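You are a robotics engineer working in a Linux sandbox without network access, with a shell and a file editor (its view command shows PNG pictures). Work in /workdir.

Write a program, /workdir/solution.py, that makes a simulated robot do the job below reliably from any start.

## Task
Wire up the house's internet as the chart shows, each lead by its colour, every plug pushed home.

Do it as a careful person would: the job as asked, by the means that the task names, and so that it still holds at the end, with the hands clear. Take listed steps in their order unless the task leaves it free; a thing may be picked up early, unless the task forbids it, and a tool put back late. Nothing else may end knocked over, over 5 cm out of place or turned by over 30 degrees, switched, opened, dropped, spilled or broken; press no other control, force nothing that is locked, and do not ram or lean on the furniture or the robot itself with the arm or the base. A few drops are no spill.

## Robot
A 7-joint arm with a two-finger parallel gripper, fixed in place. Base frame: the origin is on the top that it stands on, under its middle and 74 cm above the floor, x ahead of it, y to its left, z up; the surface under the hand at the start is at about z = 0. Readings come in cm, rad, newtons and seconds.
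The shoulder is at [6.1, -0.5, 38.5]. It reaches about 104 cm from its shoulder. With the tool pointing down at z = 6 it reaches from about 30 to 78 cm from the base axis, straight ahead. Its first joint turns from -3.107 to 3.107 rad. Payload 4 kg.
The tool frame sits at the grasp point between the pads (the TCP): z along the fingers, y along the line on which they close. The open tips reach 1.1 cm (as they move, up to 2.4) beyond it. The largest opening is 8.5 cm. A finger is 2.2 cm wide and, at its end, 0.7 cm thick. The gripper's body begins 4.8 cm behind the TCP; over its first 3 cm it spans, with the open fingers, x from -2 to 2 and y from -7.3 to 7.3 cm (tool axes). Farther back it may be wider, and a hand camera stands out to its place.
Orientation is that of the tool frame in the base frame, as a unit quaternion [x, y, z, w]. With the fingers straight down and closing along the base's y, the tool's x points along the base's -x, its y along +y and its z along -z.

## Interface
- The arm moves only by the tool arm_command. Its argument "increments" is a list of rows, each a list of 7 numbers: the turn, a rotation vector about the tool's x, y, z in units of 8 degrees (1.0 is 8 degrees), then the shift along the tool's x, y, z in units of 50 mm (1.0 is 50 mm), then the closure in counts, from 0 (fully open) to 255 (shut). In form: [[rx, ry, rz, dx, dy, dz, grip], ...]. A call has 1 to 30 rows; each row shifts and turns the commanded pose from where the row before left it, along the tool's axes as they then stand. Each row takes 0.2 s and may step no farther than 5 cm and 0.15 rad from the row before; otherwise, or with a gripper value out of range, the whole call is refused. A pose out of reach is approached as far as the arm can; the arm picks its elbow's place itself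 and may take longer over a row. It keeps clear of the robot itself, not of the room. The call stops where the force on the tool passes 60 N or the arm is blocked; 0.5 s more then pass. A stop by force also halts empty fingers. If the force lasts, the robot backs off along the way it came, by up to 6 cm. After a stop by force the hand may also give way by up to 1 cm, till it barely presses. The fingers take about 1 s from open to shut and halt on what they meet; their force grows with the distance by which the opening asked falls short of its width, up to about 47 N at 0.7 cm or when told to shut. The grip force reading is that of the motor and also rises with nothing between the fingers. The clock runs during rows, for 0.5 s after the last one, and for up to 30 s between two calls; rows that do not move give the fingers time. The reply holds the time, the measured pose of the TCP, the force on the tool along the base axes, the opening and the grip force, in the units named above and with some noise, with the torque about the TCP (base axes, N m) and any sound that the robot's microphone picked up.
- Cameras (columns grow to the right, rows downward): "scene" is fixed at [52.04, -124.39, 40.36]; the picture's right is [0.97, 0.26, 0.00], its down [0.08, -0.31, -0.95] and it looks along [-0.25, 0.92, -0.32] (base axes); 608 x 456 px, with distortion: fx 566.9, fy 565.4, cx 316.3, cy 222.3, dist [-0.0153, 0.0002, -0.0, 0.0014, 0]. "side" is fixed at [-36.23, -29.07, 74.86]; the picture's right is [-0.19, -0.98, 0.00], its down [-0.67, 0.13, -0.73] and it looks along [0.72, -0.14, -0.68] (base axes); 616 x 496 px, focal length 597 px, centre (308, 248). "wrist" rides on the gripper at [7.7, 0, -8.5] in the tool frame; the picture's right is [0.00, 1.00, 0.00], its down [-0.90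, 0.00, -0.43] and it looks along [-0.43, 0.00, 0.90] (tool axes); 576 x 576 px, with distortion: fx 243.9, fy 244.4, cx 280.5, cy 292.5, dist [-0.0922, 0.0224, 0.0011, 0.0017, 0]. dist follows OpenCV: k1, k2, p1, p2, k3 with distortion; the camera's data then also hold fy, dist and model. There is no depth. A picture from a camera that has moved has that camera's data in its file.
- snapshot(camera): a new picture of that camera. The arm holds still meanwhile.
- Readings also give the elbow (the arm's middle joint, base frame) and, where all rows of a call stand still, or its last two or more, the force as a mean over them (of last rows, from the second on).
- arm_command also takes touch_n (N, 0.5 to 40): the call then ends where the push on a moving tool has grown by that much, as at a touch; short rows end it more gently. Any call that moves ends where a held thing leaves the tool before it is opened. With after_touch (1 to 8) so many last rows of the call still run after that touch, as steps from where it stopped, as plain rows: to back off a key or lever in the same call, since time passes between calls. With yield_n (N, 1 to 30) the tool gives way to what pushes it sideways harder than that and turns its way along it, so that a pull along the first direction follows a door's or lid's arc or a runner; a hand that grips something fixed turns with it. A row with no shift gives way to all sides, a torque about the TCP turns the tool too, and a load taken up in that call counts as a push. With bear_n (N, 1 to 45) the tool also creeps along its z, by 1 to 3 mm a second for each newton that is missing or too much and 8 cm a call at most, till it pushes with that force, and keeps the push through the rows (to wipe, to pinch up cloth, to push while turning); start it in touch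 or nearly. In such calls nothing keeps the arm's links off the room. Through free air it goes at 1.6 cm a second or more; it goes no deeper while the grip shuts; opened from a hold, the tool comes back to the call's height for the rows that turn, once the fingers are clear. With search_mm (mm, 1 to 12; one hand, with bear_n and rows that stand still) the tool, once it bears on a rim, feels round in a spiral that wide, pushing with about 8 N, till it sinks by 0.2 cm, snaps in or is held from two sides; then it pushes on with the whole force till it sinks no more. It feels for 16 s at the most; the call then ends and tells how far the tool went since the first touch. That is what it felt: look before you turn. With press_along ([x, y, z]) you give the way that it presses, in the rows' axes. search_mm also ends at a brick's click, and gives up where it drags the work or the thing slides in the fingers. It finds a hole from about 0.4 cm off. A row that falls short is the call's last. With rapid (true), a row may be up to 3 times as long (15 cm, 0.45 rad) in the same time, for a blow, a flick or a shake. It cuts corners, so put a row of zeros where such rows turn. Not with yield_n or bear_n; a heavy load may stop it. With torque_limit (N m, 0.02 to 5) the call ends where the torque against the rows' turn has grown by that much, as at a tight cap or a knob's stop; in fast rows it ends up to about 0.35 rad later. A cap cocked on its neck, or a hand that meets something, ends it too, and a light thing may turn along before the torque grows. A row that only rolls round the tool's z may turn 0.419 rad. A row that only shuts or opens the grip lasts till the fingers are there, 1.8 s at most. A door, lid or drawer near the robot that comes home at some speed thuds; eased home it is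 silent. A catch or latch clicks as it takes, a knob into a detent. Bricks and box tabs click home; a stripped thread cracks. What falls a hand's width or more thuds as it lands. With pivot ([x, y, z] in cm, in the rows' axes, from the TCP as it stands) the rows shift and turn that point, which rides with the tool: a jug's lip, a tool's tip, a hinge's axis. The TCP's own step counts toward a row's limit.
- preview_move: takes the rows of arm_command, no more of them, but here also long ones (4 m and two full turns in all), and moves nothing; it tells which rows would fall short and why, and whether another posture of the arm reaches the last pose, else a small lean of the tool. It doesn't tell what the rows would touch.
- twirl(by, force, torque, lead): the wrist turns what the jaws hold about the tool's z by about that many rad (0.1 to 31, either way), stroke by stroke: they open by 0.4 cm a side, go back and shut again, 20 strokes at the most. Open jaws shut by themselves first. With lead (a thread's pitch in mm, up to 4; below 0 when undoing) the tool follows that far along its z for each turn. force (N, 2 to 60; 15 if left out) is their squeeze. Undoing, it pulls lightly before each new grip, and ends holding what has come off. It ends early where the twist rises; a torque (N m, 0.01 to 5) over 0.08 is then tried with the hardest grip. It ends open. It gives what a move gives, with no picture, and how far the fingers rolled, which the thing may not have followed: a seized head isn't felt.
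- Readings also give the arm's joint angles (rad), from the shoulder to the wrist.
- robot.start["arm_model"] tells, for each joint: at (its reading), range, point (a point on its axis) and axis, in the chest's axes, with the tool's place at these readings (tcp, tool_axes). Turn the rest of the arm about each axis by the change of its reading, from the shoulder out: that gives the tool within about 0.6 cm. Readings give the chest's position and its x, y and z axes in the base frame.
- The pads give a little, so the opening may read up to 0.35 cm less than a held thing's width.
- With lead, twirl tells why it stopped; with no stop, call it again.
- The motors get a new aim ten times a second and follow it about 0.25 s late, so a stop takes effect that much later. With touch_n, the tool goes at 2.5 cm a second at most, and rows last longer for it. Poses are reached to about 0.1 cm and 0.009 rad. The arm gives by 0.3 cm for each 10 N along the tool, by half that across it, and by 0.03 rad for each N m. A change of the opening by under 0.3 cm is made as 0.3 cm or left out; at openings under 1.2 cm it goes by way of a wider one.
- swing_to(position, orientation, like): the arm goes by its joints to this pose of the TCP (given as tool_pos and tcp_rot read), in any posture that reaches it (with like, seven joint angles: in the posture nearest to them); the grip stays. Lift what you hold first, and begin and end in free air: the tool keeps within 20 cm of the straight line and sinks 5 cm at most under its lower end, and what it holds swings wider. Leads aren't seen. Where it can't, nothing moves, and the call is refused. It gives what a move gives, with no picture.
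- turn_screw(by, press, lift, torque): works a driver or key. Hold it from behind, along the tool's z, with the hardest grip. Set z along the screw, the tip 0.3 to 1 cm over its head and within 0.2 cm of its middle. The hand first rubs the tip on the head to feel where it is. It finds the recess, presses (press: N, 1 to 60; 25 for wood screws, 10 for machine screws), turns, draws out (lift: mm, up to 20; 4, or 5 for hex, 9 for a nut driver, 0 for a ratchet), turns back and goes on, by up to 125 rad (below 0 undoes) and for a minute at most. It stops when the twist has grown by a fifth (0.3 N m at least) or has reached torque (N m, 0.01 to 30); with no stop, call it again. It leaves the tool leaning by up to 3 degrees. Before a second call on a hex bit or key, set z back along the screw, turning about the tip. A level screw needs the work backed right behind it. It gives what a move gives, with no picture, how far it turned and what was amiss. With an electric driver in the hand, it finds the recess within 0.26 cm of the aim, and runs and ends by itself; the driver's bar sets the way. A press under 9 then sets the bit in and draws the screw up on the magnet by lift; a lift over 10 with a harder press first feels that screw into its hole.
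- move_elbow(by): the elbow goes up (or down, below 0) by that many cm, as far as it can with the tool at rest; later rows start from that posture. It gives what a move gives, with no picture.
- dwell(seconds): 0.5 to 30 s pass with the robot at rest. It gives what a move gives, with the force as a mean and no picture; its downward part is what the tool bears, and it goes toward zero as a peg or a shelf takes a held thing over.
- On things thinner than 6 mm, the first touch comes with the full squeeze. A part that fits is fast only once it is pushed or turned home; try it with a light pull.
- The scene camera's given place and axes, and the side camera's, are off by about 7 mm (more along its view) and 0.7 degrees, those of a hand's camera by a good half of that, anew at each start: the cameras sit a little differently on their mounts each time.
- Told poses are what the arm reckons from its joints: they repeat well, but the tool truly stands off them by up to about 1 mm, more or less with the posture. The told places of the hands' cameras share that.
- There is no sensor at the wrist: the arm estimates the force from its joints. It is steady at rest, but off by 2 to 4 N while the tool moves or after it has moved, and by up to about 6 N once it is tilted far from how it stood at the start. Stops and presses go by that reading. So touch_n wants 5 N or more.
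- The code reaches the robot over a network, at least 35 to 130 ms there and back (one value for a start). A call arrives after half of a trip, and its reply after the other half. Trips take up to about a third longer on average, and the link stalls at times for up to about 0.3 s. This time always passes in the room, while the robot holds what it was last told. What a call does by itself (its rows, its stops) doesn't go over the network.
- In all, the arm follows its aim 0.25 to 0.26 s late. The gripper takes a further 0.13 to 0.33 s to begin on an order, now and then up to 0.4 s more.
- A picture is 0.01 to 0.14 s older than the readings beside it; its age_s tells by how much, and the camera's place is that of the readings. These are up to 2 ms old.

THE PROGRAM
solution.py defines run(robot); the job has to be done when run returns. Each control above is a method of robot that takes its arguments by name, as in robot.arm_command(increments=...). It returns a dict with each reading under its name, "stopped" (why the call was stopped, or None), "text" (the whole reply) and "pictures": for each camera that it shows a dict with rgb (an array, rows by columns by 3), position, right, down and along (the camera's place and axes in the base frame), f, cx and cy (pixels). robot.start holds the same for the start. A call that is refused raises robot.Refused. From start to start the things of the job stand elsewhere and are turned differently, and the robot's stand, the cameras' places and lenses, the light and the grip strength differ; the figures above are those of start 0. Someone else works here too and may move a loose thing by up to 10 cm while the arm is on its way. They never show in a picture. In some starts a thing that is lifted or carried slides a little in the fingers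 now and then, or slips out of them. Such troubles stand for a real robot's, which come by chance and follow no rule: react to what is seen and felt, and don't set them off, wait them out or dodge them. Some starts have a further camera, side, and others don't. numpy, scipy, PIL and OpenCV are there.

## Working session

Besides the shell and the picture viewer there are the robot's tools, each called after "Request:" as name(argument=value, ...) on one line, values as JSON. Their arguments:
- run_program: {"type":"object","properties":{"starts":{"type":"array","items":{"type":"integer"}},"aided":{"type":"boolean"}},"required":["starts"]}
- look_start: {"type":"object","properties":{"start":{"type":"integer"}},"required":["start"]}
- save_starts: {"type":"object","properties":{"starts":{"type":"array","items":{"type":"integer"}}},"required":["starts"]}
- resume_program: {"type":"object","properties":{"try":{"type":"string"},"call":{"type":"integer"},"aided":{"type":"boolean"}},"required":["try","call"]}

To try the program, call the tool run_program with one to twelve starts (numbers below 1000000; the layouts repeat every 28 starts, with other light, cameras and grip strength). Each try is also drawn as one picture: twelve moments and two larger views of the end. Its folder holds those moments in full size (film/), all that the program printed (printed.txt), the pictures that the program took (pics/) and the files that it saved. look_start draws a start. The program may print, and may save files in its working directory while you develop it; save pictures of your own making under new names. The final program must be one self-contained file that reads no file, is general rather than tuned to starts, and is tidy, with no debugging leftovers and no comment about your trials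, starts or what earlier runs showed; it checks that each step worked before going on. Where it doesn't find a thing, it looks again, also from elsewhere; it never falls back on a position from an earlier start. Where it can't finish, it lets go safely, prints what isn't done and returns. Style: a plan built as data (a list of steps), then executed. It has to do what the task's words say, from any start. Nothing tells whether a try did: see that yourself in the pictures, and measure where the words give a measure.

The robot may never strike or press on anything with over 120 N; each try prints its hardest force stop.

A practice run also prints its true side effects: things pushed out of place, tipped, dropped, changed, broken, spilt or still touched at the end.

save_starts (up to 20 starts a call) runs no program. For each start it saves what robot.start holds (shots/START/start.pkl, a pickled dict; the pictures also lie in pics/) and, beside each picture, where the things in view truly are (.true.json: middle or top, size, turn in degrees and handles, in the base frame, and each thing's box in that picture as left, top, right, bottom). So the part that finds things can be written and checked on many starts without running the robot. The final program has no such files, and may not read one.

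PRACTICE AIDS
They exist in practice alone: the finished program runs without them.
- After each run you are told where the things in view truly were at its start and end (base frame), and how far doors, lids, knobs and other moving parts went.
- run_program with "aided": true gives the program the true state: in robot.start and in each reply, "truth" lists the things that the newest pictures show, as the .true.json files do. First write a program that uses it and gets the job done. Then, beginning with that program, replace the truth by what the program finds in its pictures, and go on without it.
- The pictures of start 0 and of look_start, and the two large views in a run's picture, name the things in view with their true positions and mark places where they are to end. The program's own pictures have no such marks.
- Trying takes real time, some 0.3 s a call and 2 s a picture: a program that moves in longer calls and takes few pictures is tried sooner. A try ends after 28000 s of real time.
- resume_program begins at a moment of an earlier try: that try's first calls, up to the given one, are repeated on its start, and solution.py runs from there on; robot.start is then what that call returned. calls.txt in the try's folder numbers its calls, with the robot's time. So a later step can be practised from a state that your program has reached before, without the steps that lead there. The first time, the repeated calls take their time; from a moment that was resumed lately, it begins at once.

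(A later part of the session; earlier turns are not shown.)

View /workdir/tmp/a.png

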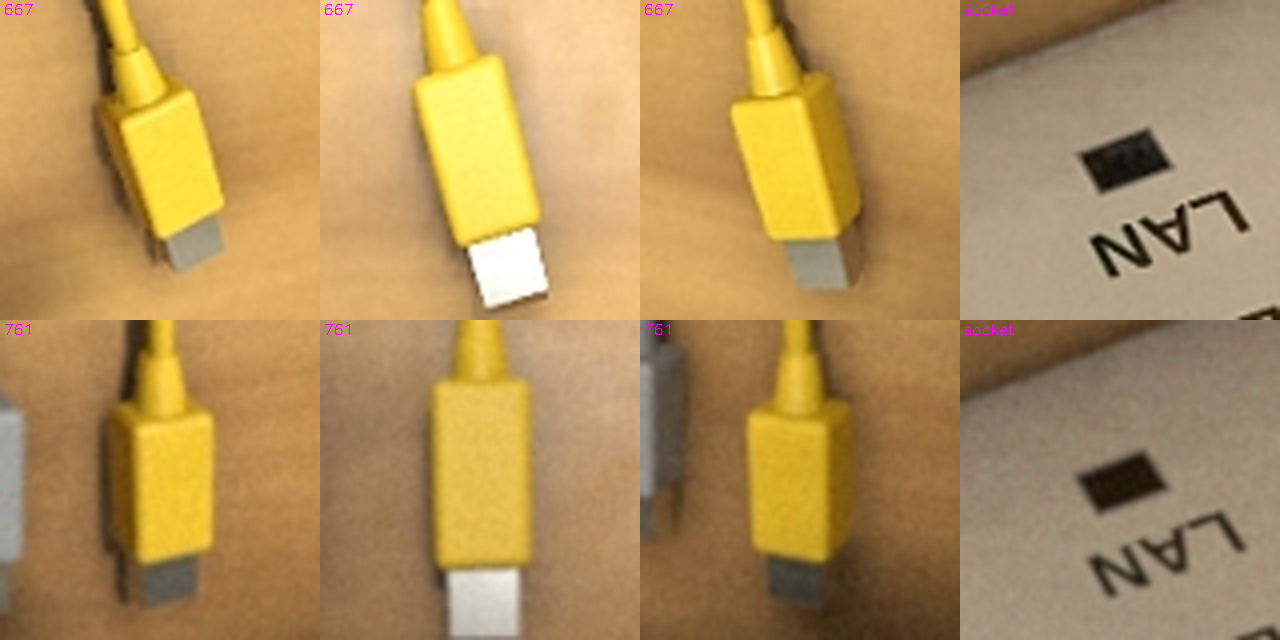

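Request:
run_program(starts=[1036,1037,1038,1039,1040,1041,1042,1043,1044,1045,1046,1047])

```text
start 1036: the program ran to its end; ended at 1139 s after 865 calls; force stops 0; side effects: none; picture: runs/050_start1036/film.png
truly, at the start (base frame, cm): yellow lead middle [18.8, -32.9, 0.4]; yellow plug middle [24.4, -21.6, 0.7], turned -43.0 degrees; yellow plug middle [30.0, -27.3, 0.7], turned -45.0 degrees; blue lead middle [41.8, -57.8, 0.4]; blue plug middle [41.3, -45.6, 0.7], turned -12.0 degrees; blue plug middle [49.2, -47.3, 0.7], turned -12.0 degrees; green lead middle [13.0, -29.9, 0.5]; green plug middle [20.3, -19.6, 0.7], turned -54.0 degrees; green plug middle [25.0, -26.1, 0.7], turned -53.0 degrees; red lead middle [45.7, -69.9, 0.4]; red plug middle [47.8, -57.5, 0.7], turned -28.0 degrees; red plug middle [54.9, -61.3, 0.7], turned -28.0 degrees; grey lead middle [28.3, -40.7, 0.4]; grey plug middle [34.8, -29.9, 0.7], turned -50.0 degrees; grey plug middle [40.0, -36.0, 0.7], turned -50.0 degrees
truly, at the end (base frame, cm): yellow lead middle [18.3, -25.3, 1.8]; yellow plug middle [22.1, -12.6, 3.4], turned -45.0 degrees; yellow plug middle [30.9, -21.4, 3.4], turned -45.0 degrees; blue lead middle [34.5, -39.8, 1.6]; blue plug middle [33.9, -24.4, 3.4], turned -45.0 degrees; blue plug middle [50.4, -40.9, 3.4], turned -45.0 degrees; green lead middle [38.5, -43.2, 2.4]; green plug middle [36.2, -26.7, 3.4], turned -45.0 degrees; green plug middle [55.0, -45.5, 3.4], turned -47.0 degrees; red lead middle [35.0, -42.0, 1.8]; red plug middle [38.6, -29.1, 3.4], turned -44.0 degrees; red plug middle [48.0, -38.6, 3.4], turned -46.0 degrees; grey lead middle [43.2, -47.7, 1.8]; grey plug middle [40.9, -31.4, 3.4], turned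 -44.0 degrees; grey plug middle [59.7, -50.2, 3.4], turned -46.0 degrees; wiring chart middle [61.5, -17.1, 13.3], turned -52.0 degrees
All ten plugs are home.

start 1037: the program ran to its end; ended at 892 s after 657 calls; force stops 0; side effects: none; picture: runs/050_start1037/film.png
truly, at the start (base frame, cm): yellow lead middle [22.9, -35.5, 0.5]; yellow plug middle [25.9, -23.5, 0.8], turned -32.0 degrees; yellow plug middle [33.7, -28.1, 0.7], turned -40.0 degrees; blue lead middle [41.3, -60.5, 0.6]; blue plug middle [45.7, -48.2, 0.7], turned -37.0 degrees; blue plug middle [51.3, -53.7, 0.8], turned -35.0 degrees; green lead middle [16.5, -30.9, 0.5]; green plug middle [16.0, -17.9, 0.7], turned -14.0 degrees; green plug middle [23.5, -21.0, 0.7], turned -15.0 degrees; red lead middle [46.1, -69.0, 0.6]; red plug middle [55.0, -60.0, 0.7], turned -61.0 degrees; red plug middle [58.1, -66.4, 0.7], turned -58.0 degrees; grey lead middle [30.9, -49.7, 0.4]; grey plug middle [36.7, -38.5, 0.7], turned -46.0 degrees; grey plug middle [42.2, -44.2, 0.7], turned -46.0 degrees
truly, at the end (base frame, cm): yellow lead middle [27.7, -30.3, 2.5]; yellow plug middle [25.6, -16.1, 3.5], turned -45.0 degrees; yellow plug middle [34.4, -24.9, 3.4], turned -46.0 degrees; blue lead middle [39.0, -43.6, 1.8]; blue plug middle [37.4, -27.9, 3.4], turned -47.0 degrees; blue plug middle [53.9, -44.4, 3.4], turned -47.0 degrees; green lead middle [42.3, -46.8, 2.0]; green plug middle [39.8, -30.2, 3.4], turned -45.0 degrees; green plug middle [58.6, -49.1, 3.4], turned -46.0 degrees; red lead middle [38.6, -45.5, 1.8]; red plug middle [42.1, -32.6, 3.4], turned -44.0 degrees; red plug middle [51.6, -42.1, 3.4], turned -45.0 degrees; grey lead middle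 [46.7, -51.3, 1.8]; grey plug middle [44.5, -34.9, 3.4], turned -44.0 degrees; grey plug middle [63.2, -53.8, 3.4], turned -47.0 degrees; wiring chart middle [60.6, -16.0, 13.3], turned -36.0 degrees
yellow lead: the fingers met something on their way down
All ten plugs are home.

start 1038: the program ran to its end; ended at 872 s after 679 calls; force stops 0; side effects: none; picture: runs/050_start1038/film.png
truly, at the start (base frame, cm): yellow lead middle [20.7, -37.6, 0.4]; yellow plug middle [28.3, -27.5, 0.7], turned -55.0 degrees; yellow plug middle [32.8, -34.0, 0.7], turned -55.0 degrees; blue lead middle [44.6, -66.8, 0.4]; blue plug middle [45.6, -54.3, 0.7], turned -22.0 degrees; blue plug middle [52.3, -57.0, 0.8], turned -20.0 degrees; green lead middle [13.5, -42.9, 0.3]; green plug middle [19.4, -31.7, 0.7], turned -48.0 degrees; green plug middle [24.9, -37.8, 0.8], turned -46.0 degrees; red lead middle [47.7, -69.0, 0.5]; red plug middle [57.7, -60.0, 0.7], turned -60.0 degrees; red plug middle [59.7, -68.6, 0.7], turned -67.0 degrees; grey lead middle [36.0, -52.2, 0.4]; grey plug middle [38.5, -39.8, 0.7], turned -30.0 degrees; grey plug middle [45.4, -43.8, 0.7], turned -30.0 degrees; wiring chart middle [60.3, -17.2, 13.3], turned -46.0 degrees
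truly, at the end (base frame, cm): yellow lead middle [25.4, -32.4, 1.8]; yellow plug middle [29.2, -19.6, 3.4], turned -45.0 degrees; yellow plug middle [38.0, -28.5, 3.4], turned -45.0 degrees; blue lead middle [41.6, -46.6, 1.6]; blue plug middle [40.9, -31.4, 3.4], turned -46.0 degrees; blue plug middle [57.4, -47.9, 3.4], turned -46.0 degrees; green lead middle [45.7, -50.3, 2.4]; green plug middle [43.3, -33.8, 3.4], turned -45.0 degrees; green plug middle [62.1, -52.6, 3.4], turned -46.0 degrees; red lead middle [42.1, -49.0, 1.7]; red plug middle [45.7, -36.1, 3.4], turned -44.0 degrees; red plug middle [55.1, -45.6, 3.4], turned -45.0 degrees; grey lead middle [50.3, -54.8, 1.8]; grey plug middle [48.0, -38.5, 3.4], turned -44.0 degrees; grey plug middle [66.8, -57.3, 3.4], turned -46.0 degrees; wiring chart middle [60.3, -17.2, 13.3], turned -46.0 degrees
green lead: the fingers closed on nothing
All ten plugs are home.

start 1039: the program ran to its end; ended at 1545 s after 1208 calls; force stops 0; side effects: none; picture: runs/050_start1039/film.png
truly, at the start (base frame, cm): yellow lead middle [6.3, -48.4, 0.4]; yellow plug middle [20.2, -48.0, 0.7], turned -102.0 degrees; yellow plug middle [14.7, -56.9, 0.8], turned -108.0 degrees; blue lead middle [34.8, -61.9, 0.4]; blue plug middle [44.4, -53.7, 0.7], turned -68.0 degrees; blue plug middle [47.4, -61.2, 0.7], turned -68.0 degrees; green lead middle [11.4, -39.9, 0.4]; green plug middle [12.9, -27.4, 0.7], turned -25.0 degrees; green plug middle [20.2, -30.9, 0.7], turned -25.0 degrees; red lead middle [48.4, -75.6, 0.4]; red plug middle [55.9, -65.4, 0.7], turned -55.0 degrees; red plug middle [60.5, -72.0, 0.7], turned -55.0 degrees; grey lead middle [23.6, -55.7, 0.4]; grey plug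 middle [32.8, -47.0, 0.7], turned -64.0 degrees; grey plug middle [36.0, -54.3, 0.7], turned -66.0 degrees; wiring chart middle [66.6, -34.7, 13.3], turned -45.0 degrees
truly, at the end (base frame, cm): yellow lead middle [19.4, -34.8, 3.7]; yellow plug middle [22.1, -26.7, 3.4], turned -44.0 degrees; yellow plug middle [30.8, -35.5, 3.4], turned -47.0 degrees; blue lead middle [34.8, -54.3, 1.6]; blue plug middle [33.9, -38.5, 3.4], turned -44.0 degrees; blue plug middle [50.4, -55.0, 3.4], turned -46.0 degrees; green lead middle [39.0, -57.6, 2.4]; green plug middle [36.2, -40.9, 3.5], turned -43.0 degrees; green plug middle [55.1, -59.7, 3.4], turned -46.0 degrees; red lead middle [35.1, -56.2, 1.7]; red plug middle [38.6, -43.2, 3.4], turned -43.0 degrees; red plug middle [48.1, -52.7, 3.4], turned -46.0 degrees; grey lead middle [42.7, -61.3, 2.0]; grey plug middle [40.9, -45.5, 3.4], turned -44.0 degrees; grey plug middle [59.7, -64.3, 3.4], turned -47.0 degrees
red lead: the plug does not go in
red lead: the plug has not stayed in its socket
green lead: the plug does not go in
All ten plugs are home.

start 1040: the program ran to its end; ended at 1227 s after 897 calls; force stops 0; side effects: none; picture: runs/050_start1040/film.png
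truly, at the start (base frame, cm): yellow lead middle [45.7, -27.8, 0.5]; yellow plug middle [42.6, -15.7, 0.7], turned -2.0 degrees; yellow plug middle [49.3, -15.9, 0.7], turned 1.0 degrees; blue lead middle [61.3, -25.9, 0.4]; blue plug middle [59.2, -13.3, 0.7], turned -10.0 degrees; blue plug middle [67.1, -14.9, 0.7], turned -7.0 degrees; green lead middle [26.7, -27.3, 0.4]; green plug middle [21.1, -16.0, 0.7], turned 8.0 degrees; green plug middle [29.0, -14.9, 0.7], turned 8.0 degrees; red lead middle [69.2, -38.4, 0.1]; red plug middle [66.7, -26.1, 0.7], turned -10.0 degrees; red plug middle [77.3, -27.7, 0.7], turned -22.0 degrees; grey lead middle [48.3, -25.2, 0.4]; grey plug middle [46.3, -11.9, 0.7], turned -9.0 degrees; grey plug middle [55.1, -15.2, 0.7], turned -11.0 degrees
truly, at the end (base frame, cm): yellow lead middle [29.6, -19.7, 2.0]; yellow plug middle [24.5, -8.3, 3.4], turned -1.0 degrees; yellow plug middle [37.0, -8.3, 3.4], turned -1.0 degrees; blue lead middle [53.3, -18.7, 1.6]; blue plug middle [41.2, -8.3, 3.4], turned 0.0 degrees; blue plug middle [64.5, -8.3, 3.4], turned -1.0 degrees; green lead middle [57.9, -18.3, 2.4]; green plug middle [44.5, -8.3, 3.4], turned 0.0 degrees; green plug middle [71.1, -8.3, 3.4], turned -1.0 degrees; red lead middle [54.7, -19.9, 1.8]; red plug middle [47.8, -8.3, 3.4], turned 0.0 degrees; red plug middle [61.2, -8.3, 3.4], turned 0.0 degrees; grey lead middle [64.3, -18.2, 1.9]; grey plug middle [51.1, -8.3, 3.4], turned 1.0 degrees; grey plug middle [77.7, -8.3, 3.4], turned -1.0 degrees; wiring chart middle [37.8, 11.9, 13.3], turned 5.0 degrees
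yellow lead: the plug does not go in
blue lead: the fingers met something on their way down
yellow lead: the fingers met something on their way down
All ten plugs are home.

start 1041: the program ran to its end; ended at 1057 s after 816 calls; force stops 0; side effects: none; picture: runs/050_start1041/film.png
truly, at the start (base frame, cm): yellow lead middle [26.0, -45.6, 0.5]; yellow plug middle [31.4, -34.2, 0.7], turned -44.0 degrees; yellow plug middle [37.2, -39.8, 0.7], turned -44.0 degrees; blue lead middle [36.7, -57.4, 0.4]; blue plug middle [45.4, -48.2, 0.7], turned -62.0 degrees; blue plug middle [49.1, -55.3, 0.7], turned -62.0 degrees; green lead middle [3.7, -32.1, 0.4]; green plug middle [13.8, -24.7, 0.7], turned -72.0 degrees; green plug middle [16.3, -32.3, 0.7], turned -72.0 degrees; red lead middle [45.5, -69.2, 0.4]; red plug middle [53.6, -59.6, 0.7], turned -59.0 degrees; red plug middle [57.8, -66.4, 0.7], turned -59.0 degrees; grey lead middle [27.1, -48.1, 0.4]; grey plug middle [33.5, -37.3, 0.7], turned -49.0 degrees; grey plug middle [38.7, -43.3, 0.7], turned -49.0 degrees; wiring chart middle [62.8, -26.8, 13.3], turned -39.0 degrees
truly, at the end (base frame, cm): yellow lead middle [18.3, -32.4, 1.8]; yellow plug middle [22.1, -19.6, 3.4], turned -45.0 degrees; yellow plug middle [30.9, -28.5, 3.4], turned -45.0 degrees; blue lead middle [34.7, -47.2, 1.7]; blue plug middle [33.9, -31.5, 3.4], turned -45.0 degrees; blue plug middle [50.4, -47.9, 3.4], turned -46.0 degrees; green lead middle [38.7, -50.5, 2.4]; green plug middle [36.3, -33.9, 3.3], turned -43.0 degrees; green plug middle [55.1, -52.6, 3.4], turned -46.0 degrees; red lead middle [35.5, -49.4, 1.8]; red plug middle [38.6, -36.1, 3.4], turned -45.0 degrees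; red plug middle [48.1, -45.6, 3.4], turned -45.0 degrees; grey lead middle [43.2, -54.8, 1.9]; grey plug middle [40.9, -38.5, 3.4], turned -45.0 degrees; grey plug middle [59.7, -57.2, 3.4], turned -47.0 degrees; wiring chart middle [62.8, -26.8, 13.3], turned -39.0 degrees
red lead: the plug does not go in
All ten plugs are home.

start 1042: the program ran to its end; ended at 779 s after 589 calls; force stops 0; side effects: none; picture: runs/050_start1042/film.png
truly, at the start (base frame, cm): yellow lead middle [10.4, -41.9, 0.4]; yellow plug middle [16.1, -30.6, 0.7], turned -45.0 degrees; yellow plug middle [21.8, -36.3, 0.7], turned -45.0 degrees; blue lead middle [26.5, -50.5, 0.4]; blue plug middle [36.8, -43.1, 0.7], turned -72.0 degrees; blue plug middle [39.1, -50.8, 0.7], turned -73.0 degrees; green lead middle [-6.2, -37.1, 0.3]; green plug middle [2.3, -27.7, 0.7], turned -60.0 degrees; green plug middle [6.2, -34.7, 0.7], turned -60.0 degrees; red lead middle [23.7, -70.6, 0.1]; red plug middle [31.2, -60.5, 0.7], turned -55.0 degrees; red plug middle [35.7, -67.1, 0.7], turned -55.0 degrees; grey lead middle [19.2, -50.7, 0.5]; grey plug middle [26.3, -40.8, 0.7], turned -57.0 degrees; grey plug middle [31.5, -46.8, 0.7], turned -56.0 degrees
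truly, at the end (base frame, cm): yellow lead middle [11.4, -32.5, 1.8]; yellow plug middle [15.0, -19.7, 3.4], turned -43.0 degrees; yellow plug middle [23.9, -28.5, 3.4], turned -45.0 degrees; blue lead middle [27.7, -47.2, 1.6]; blue plug middle [26.8, -31.4, 3.4], turned -45.0 degrees; blue plug middle [43.3, -47.9, 3.4], turned -45.0 degrees; green lead middle [31.6, -50.3, 2.4]; green plug middle [29.2, -33.8, 3.3], turned -45.0 degrees; green plug middle [48.0, -52.6, 3.4], turned -46.0 degrees; red lead middle [28.1, -49.1, 1.7]; red plug middle [31.5, -36.1, 3.4], turned -45.0 degrees; red plug middle [41.0, -45.6, 3.4], turned -45.0 degrees; grey lead middle [36.2, -54.8, 1.8]; grey plug middle [33.8, -38.5, 3.4], turned -44.0 degrees; grey plug middle [52.6, -57.3, 3.4], turned -46.0 degrees; wiring chart middle [52.3, -20.3, 13.3], turned -51.0 degrees
All ten plugs are home.

start 1043: the program ran to its end; ended at 1150 s after 888 calls; force stops 0; side effects: none; picture: runs/050_start1043/film.png
truly, at the start (base frame, cm): yellow lead middle [13.7, -35.0, 0.4]; yellow plug middle [19.4, -23.8, 0.7], turned -45.0 degrees; yellow plug middle [25.0, -29.4, 0.7], turned -45.0 degrees; blue lead middle [33.7, -56.1, 0.4]; blue plug middle [38.5, -44.1, 0.7], turned -39.0 degrees; blue plug middle [44.1, -49.7, 0.7], turned -37.0 degrees; green lead middle [1.4, -24.6, 0.4]; green plug middle [10.6, -16.0, 0.7], turned -65.0 degrees; green plug middle [13.9, -23.3, 0.7], turned -65.0 degrees; red lead middle [33.7, -63.6, 0.5]; red plug middle [38.4, -51.2, 0.7], turned -38.0 degrees; red plug middle [44.6, -58.1, 0.7], turned -40.0 degrees; grey lead middle [18.4, -45.8, 0.4]; grey plug middle [26.7, -36.3, 0.7], turned -60.0 degrees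; grey plug middle [30.7, -43.3, 0.7], turned -60.0 degrees
truly, at the end (base frame, cm): yellow lead middle [21.3, -30.5, 3.0]; yellow plug middle [18.6, -16.1, 3.4], turned -45.0 degrees; yellow plug middle [27.4, -25.0, 3.4], turned -43.0 degrees; blue lead middle [31.4, -43.7, 1.4]; blue plug middle [30.4, -27.9, 3.4], turned -44.0 degrees; blue plug middle [46.8, -44.4, 3.4], turned -46.0 degrees; green lead middle [34.6, -45.9, 2.2]; green plug middle [32.7, -30.2, 3.4], turned -45.0 degrees; green plug middle [51.5, -49.1, 3.4], turned -46.0 degrees; red lead middle [31.7, -45.7, 2.0]; red plug middle [35.1, -32.6, 3.4], turned -45.0 degrees; red plug middle [44.5, -42.1, 3.4], turned -45.0 degrees; grey lead middle [39.7, -51.3, 1.8]; grey plug middle [37.4, -35.0, 3.4], turned -43.0 degrees; grey plug middle [56.1, -53.7, 3.4], turned -47.0 degrees; wiring chart middle [62.1, -27.7, 13.3], turned -48.0 degrees
grey lead: the fingers met something on their way down
blue lead: the fingers closed on more than the plug
blue lead: the plug slipped out of the fingers
All ten plugs are home.

start 1044: the program ran to its end; ended at 772 s after 604 calls; force stops 0; side effects: none; picture: runs/050_start1044/film.png
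truly, at the start (base frame, cm): yellow lead middle [11.6, -42.0, 0.4]; yellow plug middle [18.0, -31.1, 0.7], turned -48.0 degrees; yellow plug middle [23.3, -37.1, 0.7], turned -49.0 degrees; blue lead middle [19.7, -55.5, 0.4]; blue plug middle [29.0, -45.1, 0.7], turned -60.0 degrees; blue plug middle [32.7, -59.1, 0.7], turned -85.0 degrees; green lead middle [-3.9, -27.4, 0.4]; green plug middle [5.6, -19.2, 0.7], turned -67.0 degrees; green plug middle [8.6, -26.6, 0.7], turned -68.0 degrees; red lead middle [36.7, -74.5, 0.4]; red plug middle [43.2, -63.7, 0.7], turned -50.0 degrees; red plug middle [48.4, -69.8, 0.7], turned -50.0 degrees; grey lead middle [18.5, -51.9, 0.5]; grey plug middle [24.9, -41.3, 0.7], turned -49.0 degrees; grey plug middle [30.3, -47.0, 0.7], turned -50.0 degrees
truly, at the end (base frame, cm): yellow lead middle [11.3, -32.4, 1.8]; yellow plug middle [15.0, -19.6, 3.4], turned -45.0 degrees; yellow plug middle [23.9, -28.5, 3.4], turned -45.0 degrees; blue lead middle [27.6, -47.1, 1.7]; blue plug middle [26.8, -31.5, 3.4], turned -45.0 degrees; blue plug middle [43.3, -47.9, 3.4], turned -45.0 degrees; green lead middle [31.6, -50.3, 2.5]; green plug middle [29.2, -33.8, 3.4], turned -45.0 degrees; green plug middle [48.0, -52.6, 3.4], turned -45.0 degrees; red lead middle [28.7, -49.6, 1.8]; red plug middle [31.5, -36.1, 3.4], turned -44.0 degrees; red plug middle [41.0, -45.6, 3.4], turned -45.0 degrees; grey lead middle [36.1, -54.7, 1.7]; grey plug middle [33.9, -38.5, 3.4], turned -44.0 degrees; grey plug middle [52.6, -57.3, 3.4], turned -47.0 degrees; wiring chart middle [54.0, -22.2, 13.3], turned -51.0 degrees
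All ten plugs are home.

start 1045: the program ran to its end; ended at 1392 s after 1071 calls; force stops 0; side effects: none; picture: runs/050_start1045/film.png
truly, at the start (base frame, cm): yellow lead middle [39.7, -24.7, 0.4]; yellow plug middle [36.6, -12.5, 0.7], turned -4.0 degrees; yellow plug middle [44.6, -13.1, 0.7], turned -3.0 degrees; blue lead middle [55.1, -26.2, 0.4]; blue plug middle [55.3, -14.0, 0.7], turned -18.0 degrees; blue plug middle [61.4, -15.5, 0.7], turned -15.0 degrees; green lead middle [25.5, -18.5, 0.4]; green plug middle [23.6, -6.0, 0.7], turned -10.0 degrees; green plug middle [31.5, -7.4, 0.7], turned -10.0 degrees; red lead middle [75.4, -22.6, 0.4]; red plug middle [70.9, -10.8, 0.7], turned 3.0 degrees; red plug middle [78.9, -10.4, 0.7], turned 3.0 degrees; grey lead middle [42.8, -22.8, 0.5]; grey plug middle [41.3, -10.2, 0.7], turned -12.0 degrees; grey plug middle [49.0, -12.1, 0.7], turned -10.0 degrees; wiring chart middle [35.3, 18.9, 13.3], turned -7.0 degrees
truly, at the end (base frame, cm): yellow lead middle [27.0, -14.4, 1.5]; yellow plug middle [19.5, -3.3, 3.3], turned -1.0 degrees; yellow plug middle [32.0, -3.3, 3.4], turned 0.0 degrees; blue lead middle [48.0, -13.8, 1.4]; blue plug middle [36.2, -3.3, 3.4], turned 0.0 degrees; blue plug middle [59.5, -3.3, 3.3], turned -1.0 degrees; green lead middle [52.4, -13.4, 2.4]; green plug middle [39.6, -3.3, 3.4], turned 2.0 degrees; green plug middle [66.1, -3.4, 3.4], turned -2.0 degrees; red lead middle [52.4, -13.7, 1.8]; red plug middle [42.9, -3.3, 3.3], turned 2.0 degrees; red plug middle [56.3, -3.3, 3.4], turned 2.0 degrees; grey lead middle [58.6, -13.0, 1.9]; grey plug middle [46.2, -3.3, 3.4], turned 2.0 degrees; grey plug middle [72.7, -3.3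, 3.4], turned -2.0 degrees; wiring chart middle [35.3, 18.9, 13.3], turned -7.0 degrees
grey lead: the arm met resistance on its way
blue lead: the arm met resistance on its way
red lead: the arm met resistance on its way
yellow lead: the arm met resistance on its way
yellow lead: the arm met resistance on its way
yellow lead: the arm met resistance on its way
yellow lead: the arm met resistance on its way
yellow lead: the arm met resistance on its way
yellow lead: the arm met resistance on its way
yellow lead: the arm met resistance on its way
yellow lead: the arm met resistance on its way
All ten plugs are home.

start 1046: the program ran to its end; ended at 1339 s after 1029 calls; force stops 0; side effects: none; picture: runs/050_start1046/film.png
truly, at the start (base frame, cm): yellow lead middle [18.6, -47.5, 0.5]; yellow plug middle [20.6, -34.7, 0.7], turned -27.0 degrees; yellow plug middle [26.7, -38.8, 0.8], turned -21.0 degrees; blue lead middle [30.2, -65.3, 0.4]; blue plug middle [37.5, -55.0, 0.7], turned -54.0 degrees; blue plug middle [42.2, -61.5, 0.7], turned -54.0 degrees; green lead middle [11.3, -35.5, 0.4]; green plug middle [13.1, -23.1, 0.7], turned -27.0 degrees; green plug middle [20.2, -26.7, 0.7], turned -27.0 degrees; red lead middle [47.4, -75.1, 0.4]; red plug middle [51.4, -63.2, 0.7], turned -37.0 degrees; red plug middle [57.8, -68.0, 0.7], turned -37.0 degrees; grey lead middle [24.2, -55.2, 0.5]; grey plug middle [29.8, -44.8, 0.7], turned -51.0 degrees; grey plug middle [35.3, -48.6, 0.7], turned -41.0 degrees
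truly, at the end (base frame, cm): yellow lead middle [15.0, -36.1, 1.8]; yellow plug middle [18.6, -23.2, 3.4], turned -45.0 degrees; yellow plug middle [27.4, -32.0, 3.4], turned -45.0 degrees; blue lead middle [31.1, -50.6, 1.7]; blue plug middle [30.4, -35.0, 3.4], turned -44.0 degrees; blue plug middle [46.8, -51.5, 3.4], turned -47.0 degrees; green lead middle [35.1, -53.8, 2.4]; green plug middle [32.7, -37.3, 3.4], turned -45.0 degrees; green plug middle [51.5, -56.1, 3.4], turned -46.0 degrees; red lead middle [33.6, -53.7, 1.9]; red plug middle [35.1, -39.7, 3.4], turned -43.0 degrees; red plug middle [44.5, -49.1, 3.4], turned -45.0 degrees; grey lead middle [39.6, -58.2, 1.7]; grey plug middle [37.4, -42.0, 3.4], turned -44.0 degrees; grey plug middle [56.2, -60.8, 3.4], turned -47.0 degrees; wiring chart middle [47.7, -23.6, 13.3], turned -47.0 degrees
blue lead: the fingers met something on their way down
red lead: the plug does not go in
red lead: the plug does not go in
All ten plugs are home.

start 1047: the program ran to its end; ended at 822 s after 631 calls; force stops 0; side effects: none; picture: runs/050_start1047/film.png
truly, at the start (base frame, cm): yellow lead middle [26.4, -24.2, 0.4]; yellow plug middle [24.2, -11.8, 0.7], turned -9.0 degrees; yellow plug middle [32.1, -13.0, 0.7], turned -9.0 degrees; blue lead middle [55.1, -27.4, 0.5]; blue plug middle [55.8, -14.8, 0.7], turned -22.0 degrees; blue plug middle [63.3, -17.8, 0.7], turned -21.0 degrees; green lead middle [22.8, -35.3, 0.4]; green plug middle [16.7, -24.3, 0.7], turned 10.0 degrees; green plug middle [24.6, -22.7, 0.8], turned 9.0 degrees; red lead middle [72.9, -28.5, 0.4]; red plug middle [67.9, -16.9, 0.7], turned 5.0 degrees; red plug middle [75.9, -16.2, 0.7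], turned 5.0 degrees; grey lead middle [47.7, -29.0, 0.5]; grey plug middle [41.8, -17.6, 0.7], turned 11.0 degrees; grey plug middle [49.6, -17.0, 0.8], turned 11.0 degrees; wiring chart middle [41.8, 16.6, 13.3], turned 10.0 degrees
truly, at the end (base frame, cm): yellow lead middle [25.8, -20.0, 1.8]; yellow plug middle [19.5, -8.3, 3.4], turned 0.0 degrees; yellow plug middle [32.0, -8.3, 3.4], turned 0.0 degrees; blue lead middle [47.8, -18.8, 1.7]; blue plug middle [36.2, -8.3, 3.4], turned 0.0 degrees; blue plug middle [59.5, -8.3, 3.4], turned -1.0 degrees; green lead middle [52.9, -18.3, 2.4]; green plug middle [39.5, -8.3, 3.3], turned 0.0 degrees; green plug middle [66.1, -8.3, 3.4], turned -1.0 degrees; red lead middle [51.4, -19.3, 1.8]; red plug middle [42.9, -8.3, 3.4], turned 2.0 degrees; red plug middle [56.3, -8.3, 3.4], turned 0.0 degrees; grey lead middle [59.2, -18.2, 1.8]; grey plug middle [46.1, -8.3, 3.4], turned 0.0 degrees; grey plug middle [72.7, -8.3, 3.4], turned -1.0 degrees; wiring chart middle [41.8, 16.6, 13.3], turned 10.0 degrees
red lead: the arm met resistance on its way
All ten plugs are home.
```

```bash
cd /workdir && cmp solution.py tmp/final_3.py && echo same && python -m py_compile solution.py && wc -l solution.py && grep -nE "open\(|pickle|truth|DEV|imwrite|np\.load" solution.py; ls runs | tail -30; ls runs/050_start1045; for d in runs/049_* runs/050_*; do echo "$d: $(tail -n 1 $d/printed.txt)"; done
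```

```text
same
2043 solution.py
048_start1149
048_start1159
048_start1167
048_start1177
048_start1187
048_start1205
049_start1024
049_start1025
049_start1026
049_start1027
049_start1028
049_start1029
049_start1030
049_start1031
049_start1032
049_start1033
049_start1034
049_start1035
050_start1036
050_start1037
050_start1038
050_start1039
050_start1040
050_start1041
050_start1042
050_start1043
050_start1044
050_start1045
050_start1046
050_start1047
calls.txt
film
film.png
pics
printed.txt
solution.py
runs/049_start1024: All ten plugs are home.
runs/049_start1025: All ten plugs are home.
runs/049_start1026: All ten plugs are home.
runs/049_start1027: All ten plugs are home.
runs/049_start1028: All ten plugs are home.
runs/049_start1029: All ten plugs are home.
runs/049_start1030: All ten plugs are home.
runs/049_start1031: All ten plugs are home.
runs/049_start1032: All ten plugs are home.
runs/049_start1033: All ten plugs are home.
runs/049_start1034: All ten plugs are home.
runs/049_start1035: All ten plugs are home.
runs/050_start1036: All ten plugs are home.
runs/050_start1037: All ten plugs are home.
runs/050_start1038: All ten plugs are home.
runs/050_start1039: All ten plugs are home.
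runs/050_start1040: All ten plugs are home.
runs/050_start1041: All ten plugs are home.
runs/050_start1042: All ten plugs are home.
runs/050_start1043: All ten plugs are home.
runs/050_start1044: All ten plugs are home.
runs/050_start1045: All ten plugs are home.
runs/050_start1046: All ten plugs are home.
runs/050_start1047: All ten plugs are home.
```

View /workdir/runs/050_start1045/film.png

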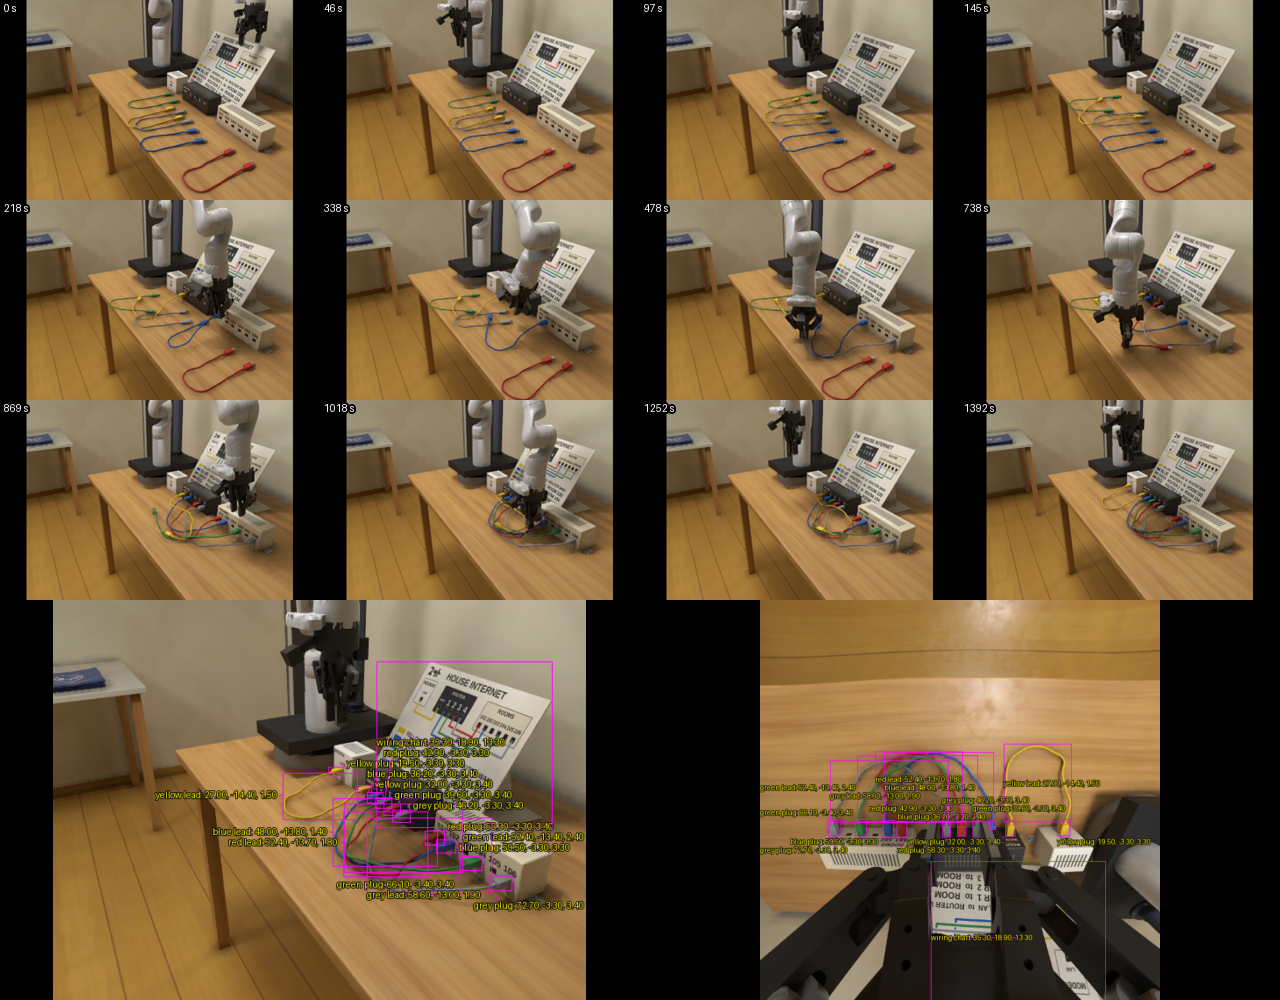

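```bash
cd /workdir && for d in runs/049_* runs/050_*; do cmp -s $d/solution.py solution.py || echo "DIFF $d"; done; cat runs/049_*/printed.txt runs/050_*/printed.txt | sed -E 's/(red|blue|green|grey|yellow)/C/g; s/[0-9]+(\.[0-9]+)?/N/g' | sort | uniq -c | sort -rn | head -30; echo; grep -il "slip" runs/049_*/printed.txt runs/050_*/printed.txt; echo; for d in runs/043_* runs/047_*; do echo "$d: $(tail -n 1 $d/printed.txt)"; done
```

```text
     24 All ten plugs are home.
     17 C lead: the arm met resistance on its way
     13 C lead: the plug does not go in
      8 C lead: the fingers met something on their way down
      4 C lead: the plug has not stayed in its socket
      3 C lead: the plug slipped out of the fingers
      3 C lead: the fingers closed on nothing
      2 C lead: the fingers closed on more than the plug

runs/049_start1024/printed.txt
runs/049_start1025/printed.txt
runs/050_start1043/printed.txt

runs/043_start1000: All ten plugs are home.
runs/043_start1001: All ten plugs are home.
runs/043_start1002: All ten plugs are home.
runs/043_start1003: Not done: red lead into router 3; red lead into rooms 101
runs/043_start1004: All ten plugs are home.
runs/043_start1005: All ten plugs are home.
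runs/043_start1006: Not done: grey lead into router 4
runs/043_start1007: All ten plugs are home.
runs/043_start1008: All ten plugs are home.
runs/043_start1009: Not done: red lead into rooms 101
runs/043_start1010: All ten plugs are home.
runs/043_start1011: All ten plugs are home.
runs/047_start1012: All ten plugs are home.
runs/047_start1013: All ten plugs are home.
runs/047_start1014: All ten plugs are home.
runs/047_start1015: All ten plugs are home.
runs/047_start1016: All ten plugs are home.
runs/047_start1017: All ten plugs are home.
runs/047_start1018: All ten plugs are home.
runs/047_start1019: Not done: blue lead into router 1
runs/047_start1020: All ten plugs are home.
runs/047_start1021: All ten plugs are home.
runs/047_start1022: All ten plugs are home.
runs/047_start1023: All ten plugs are home.
```

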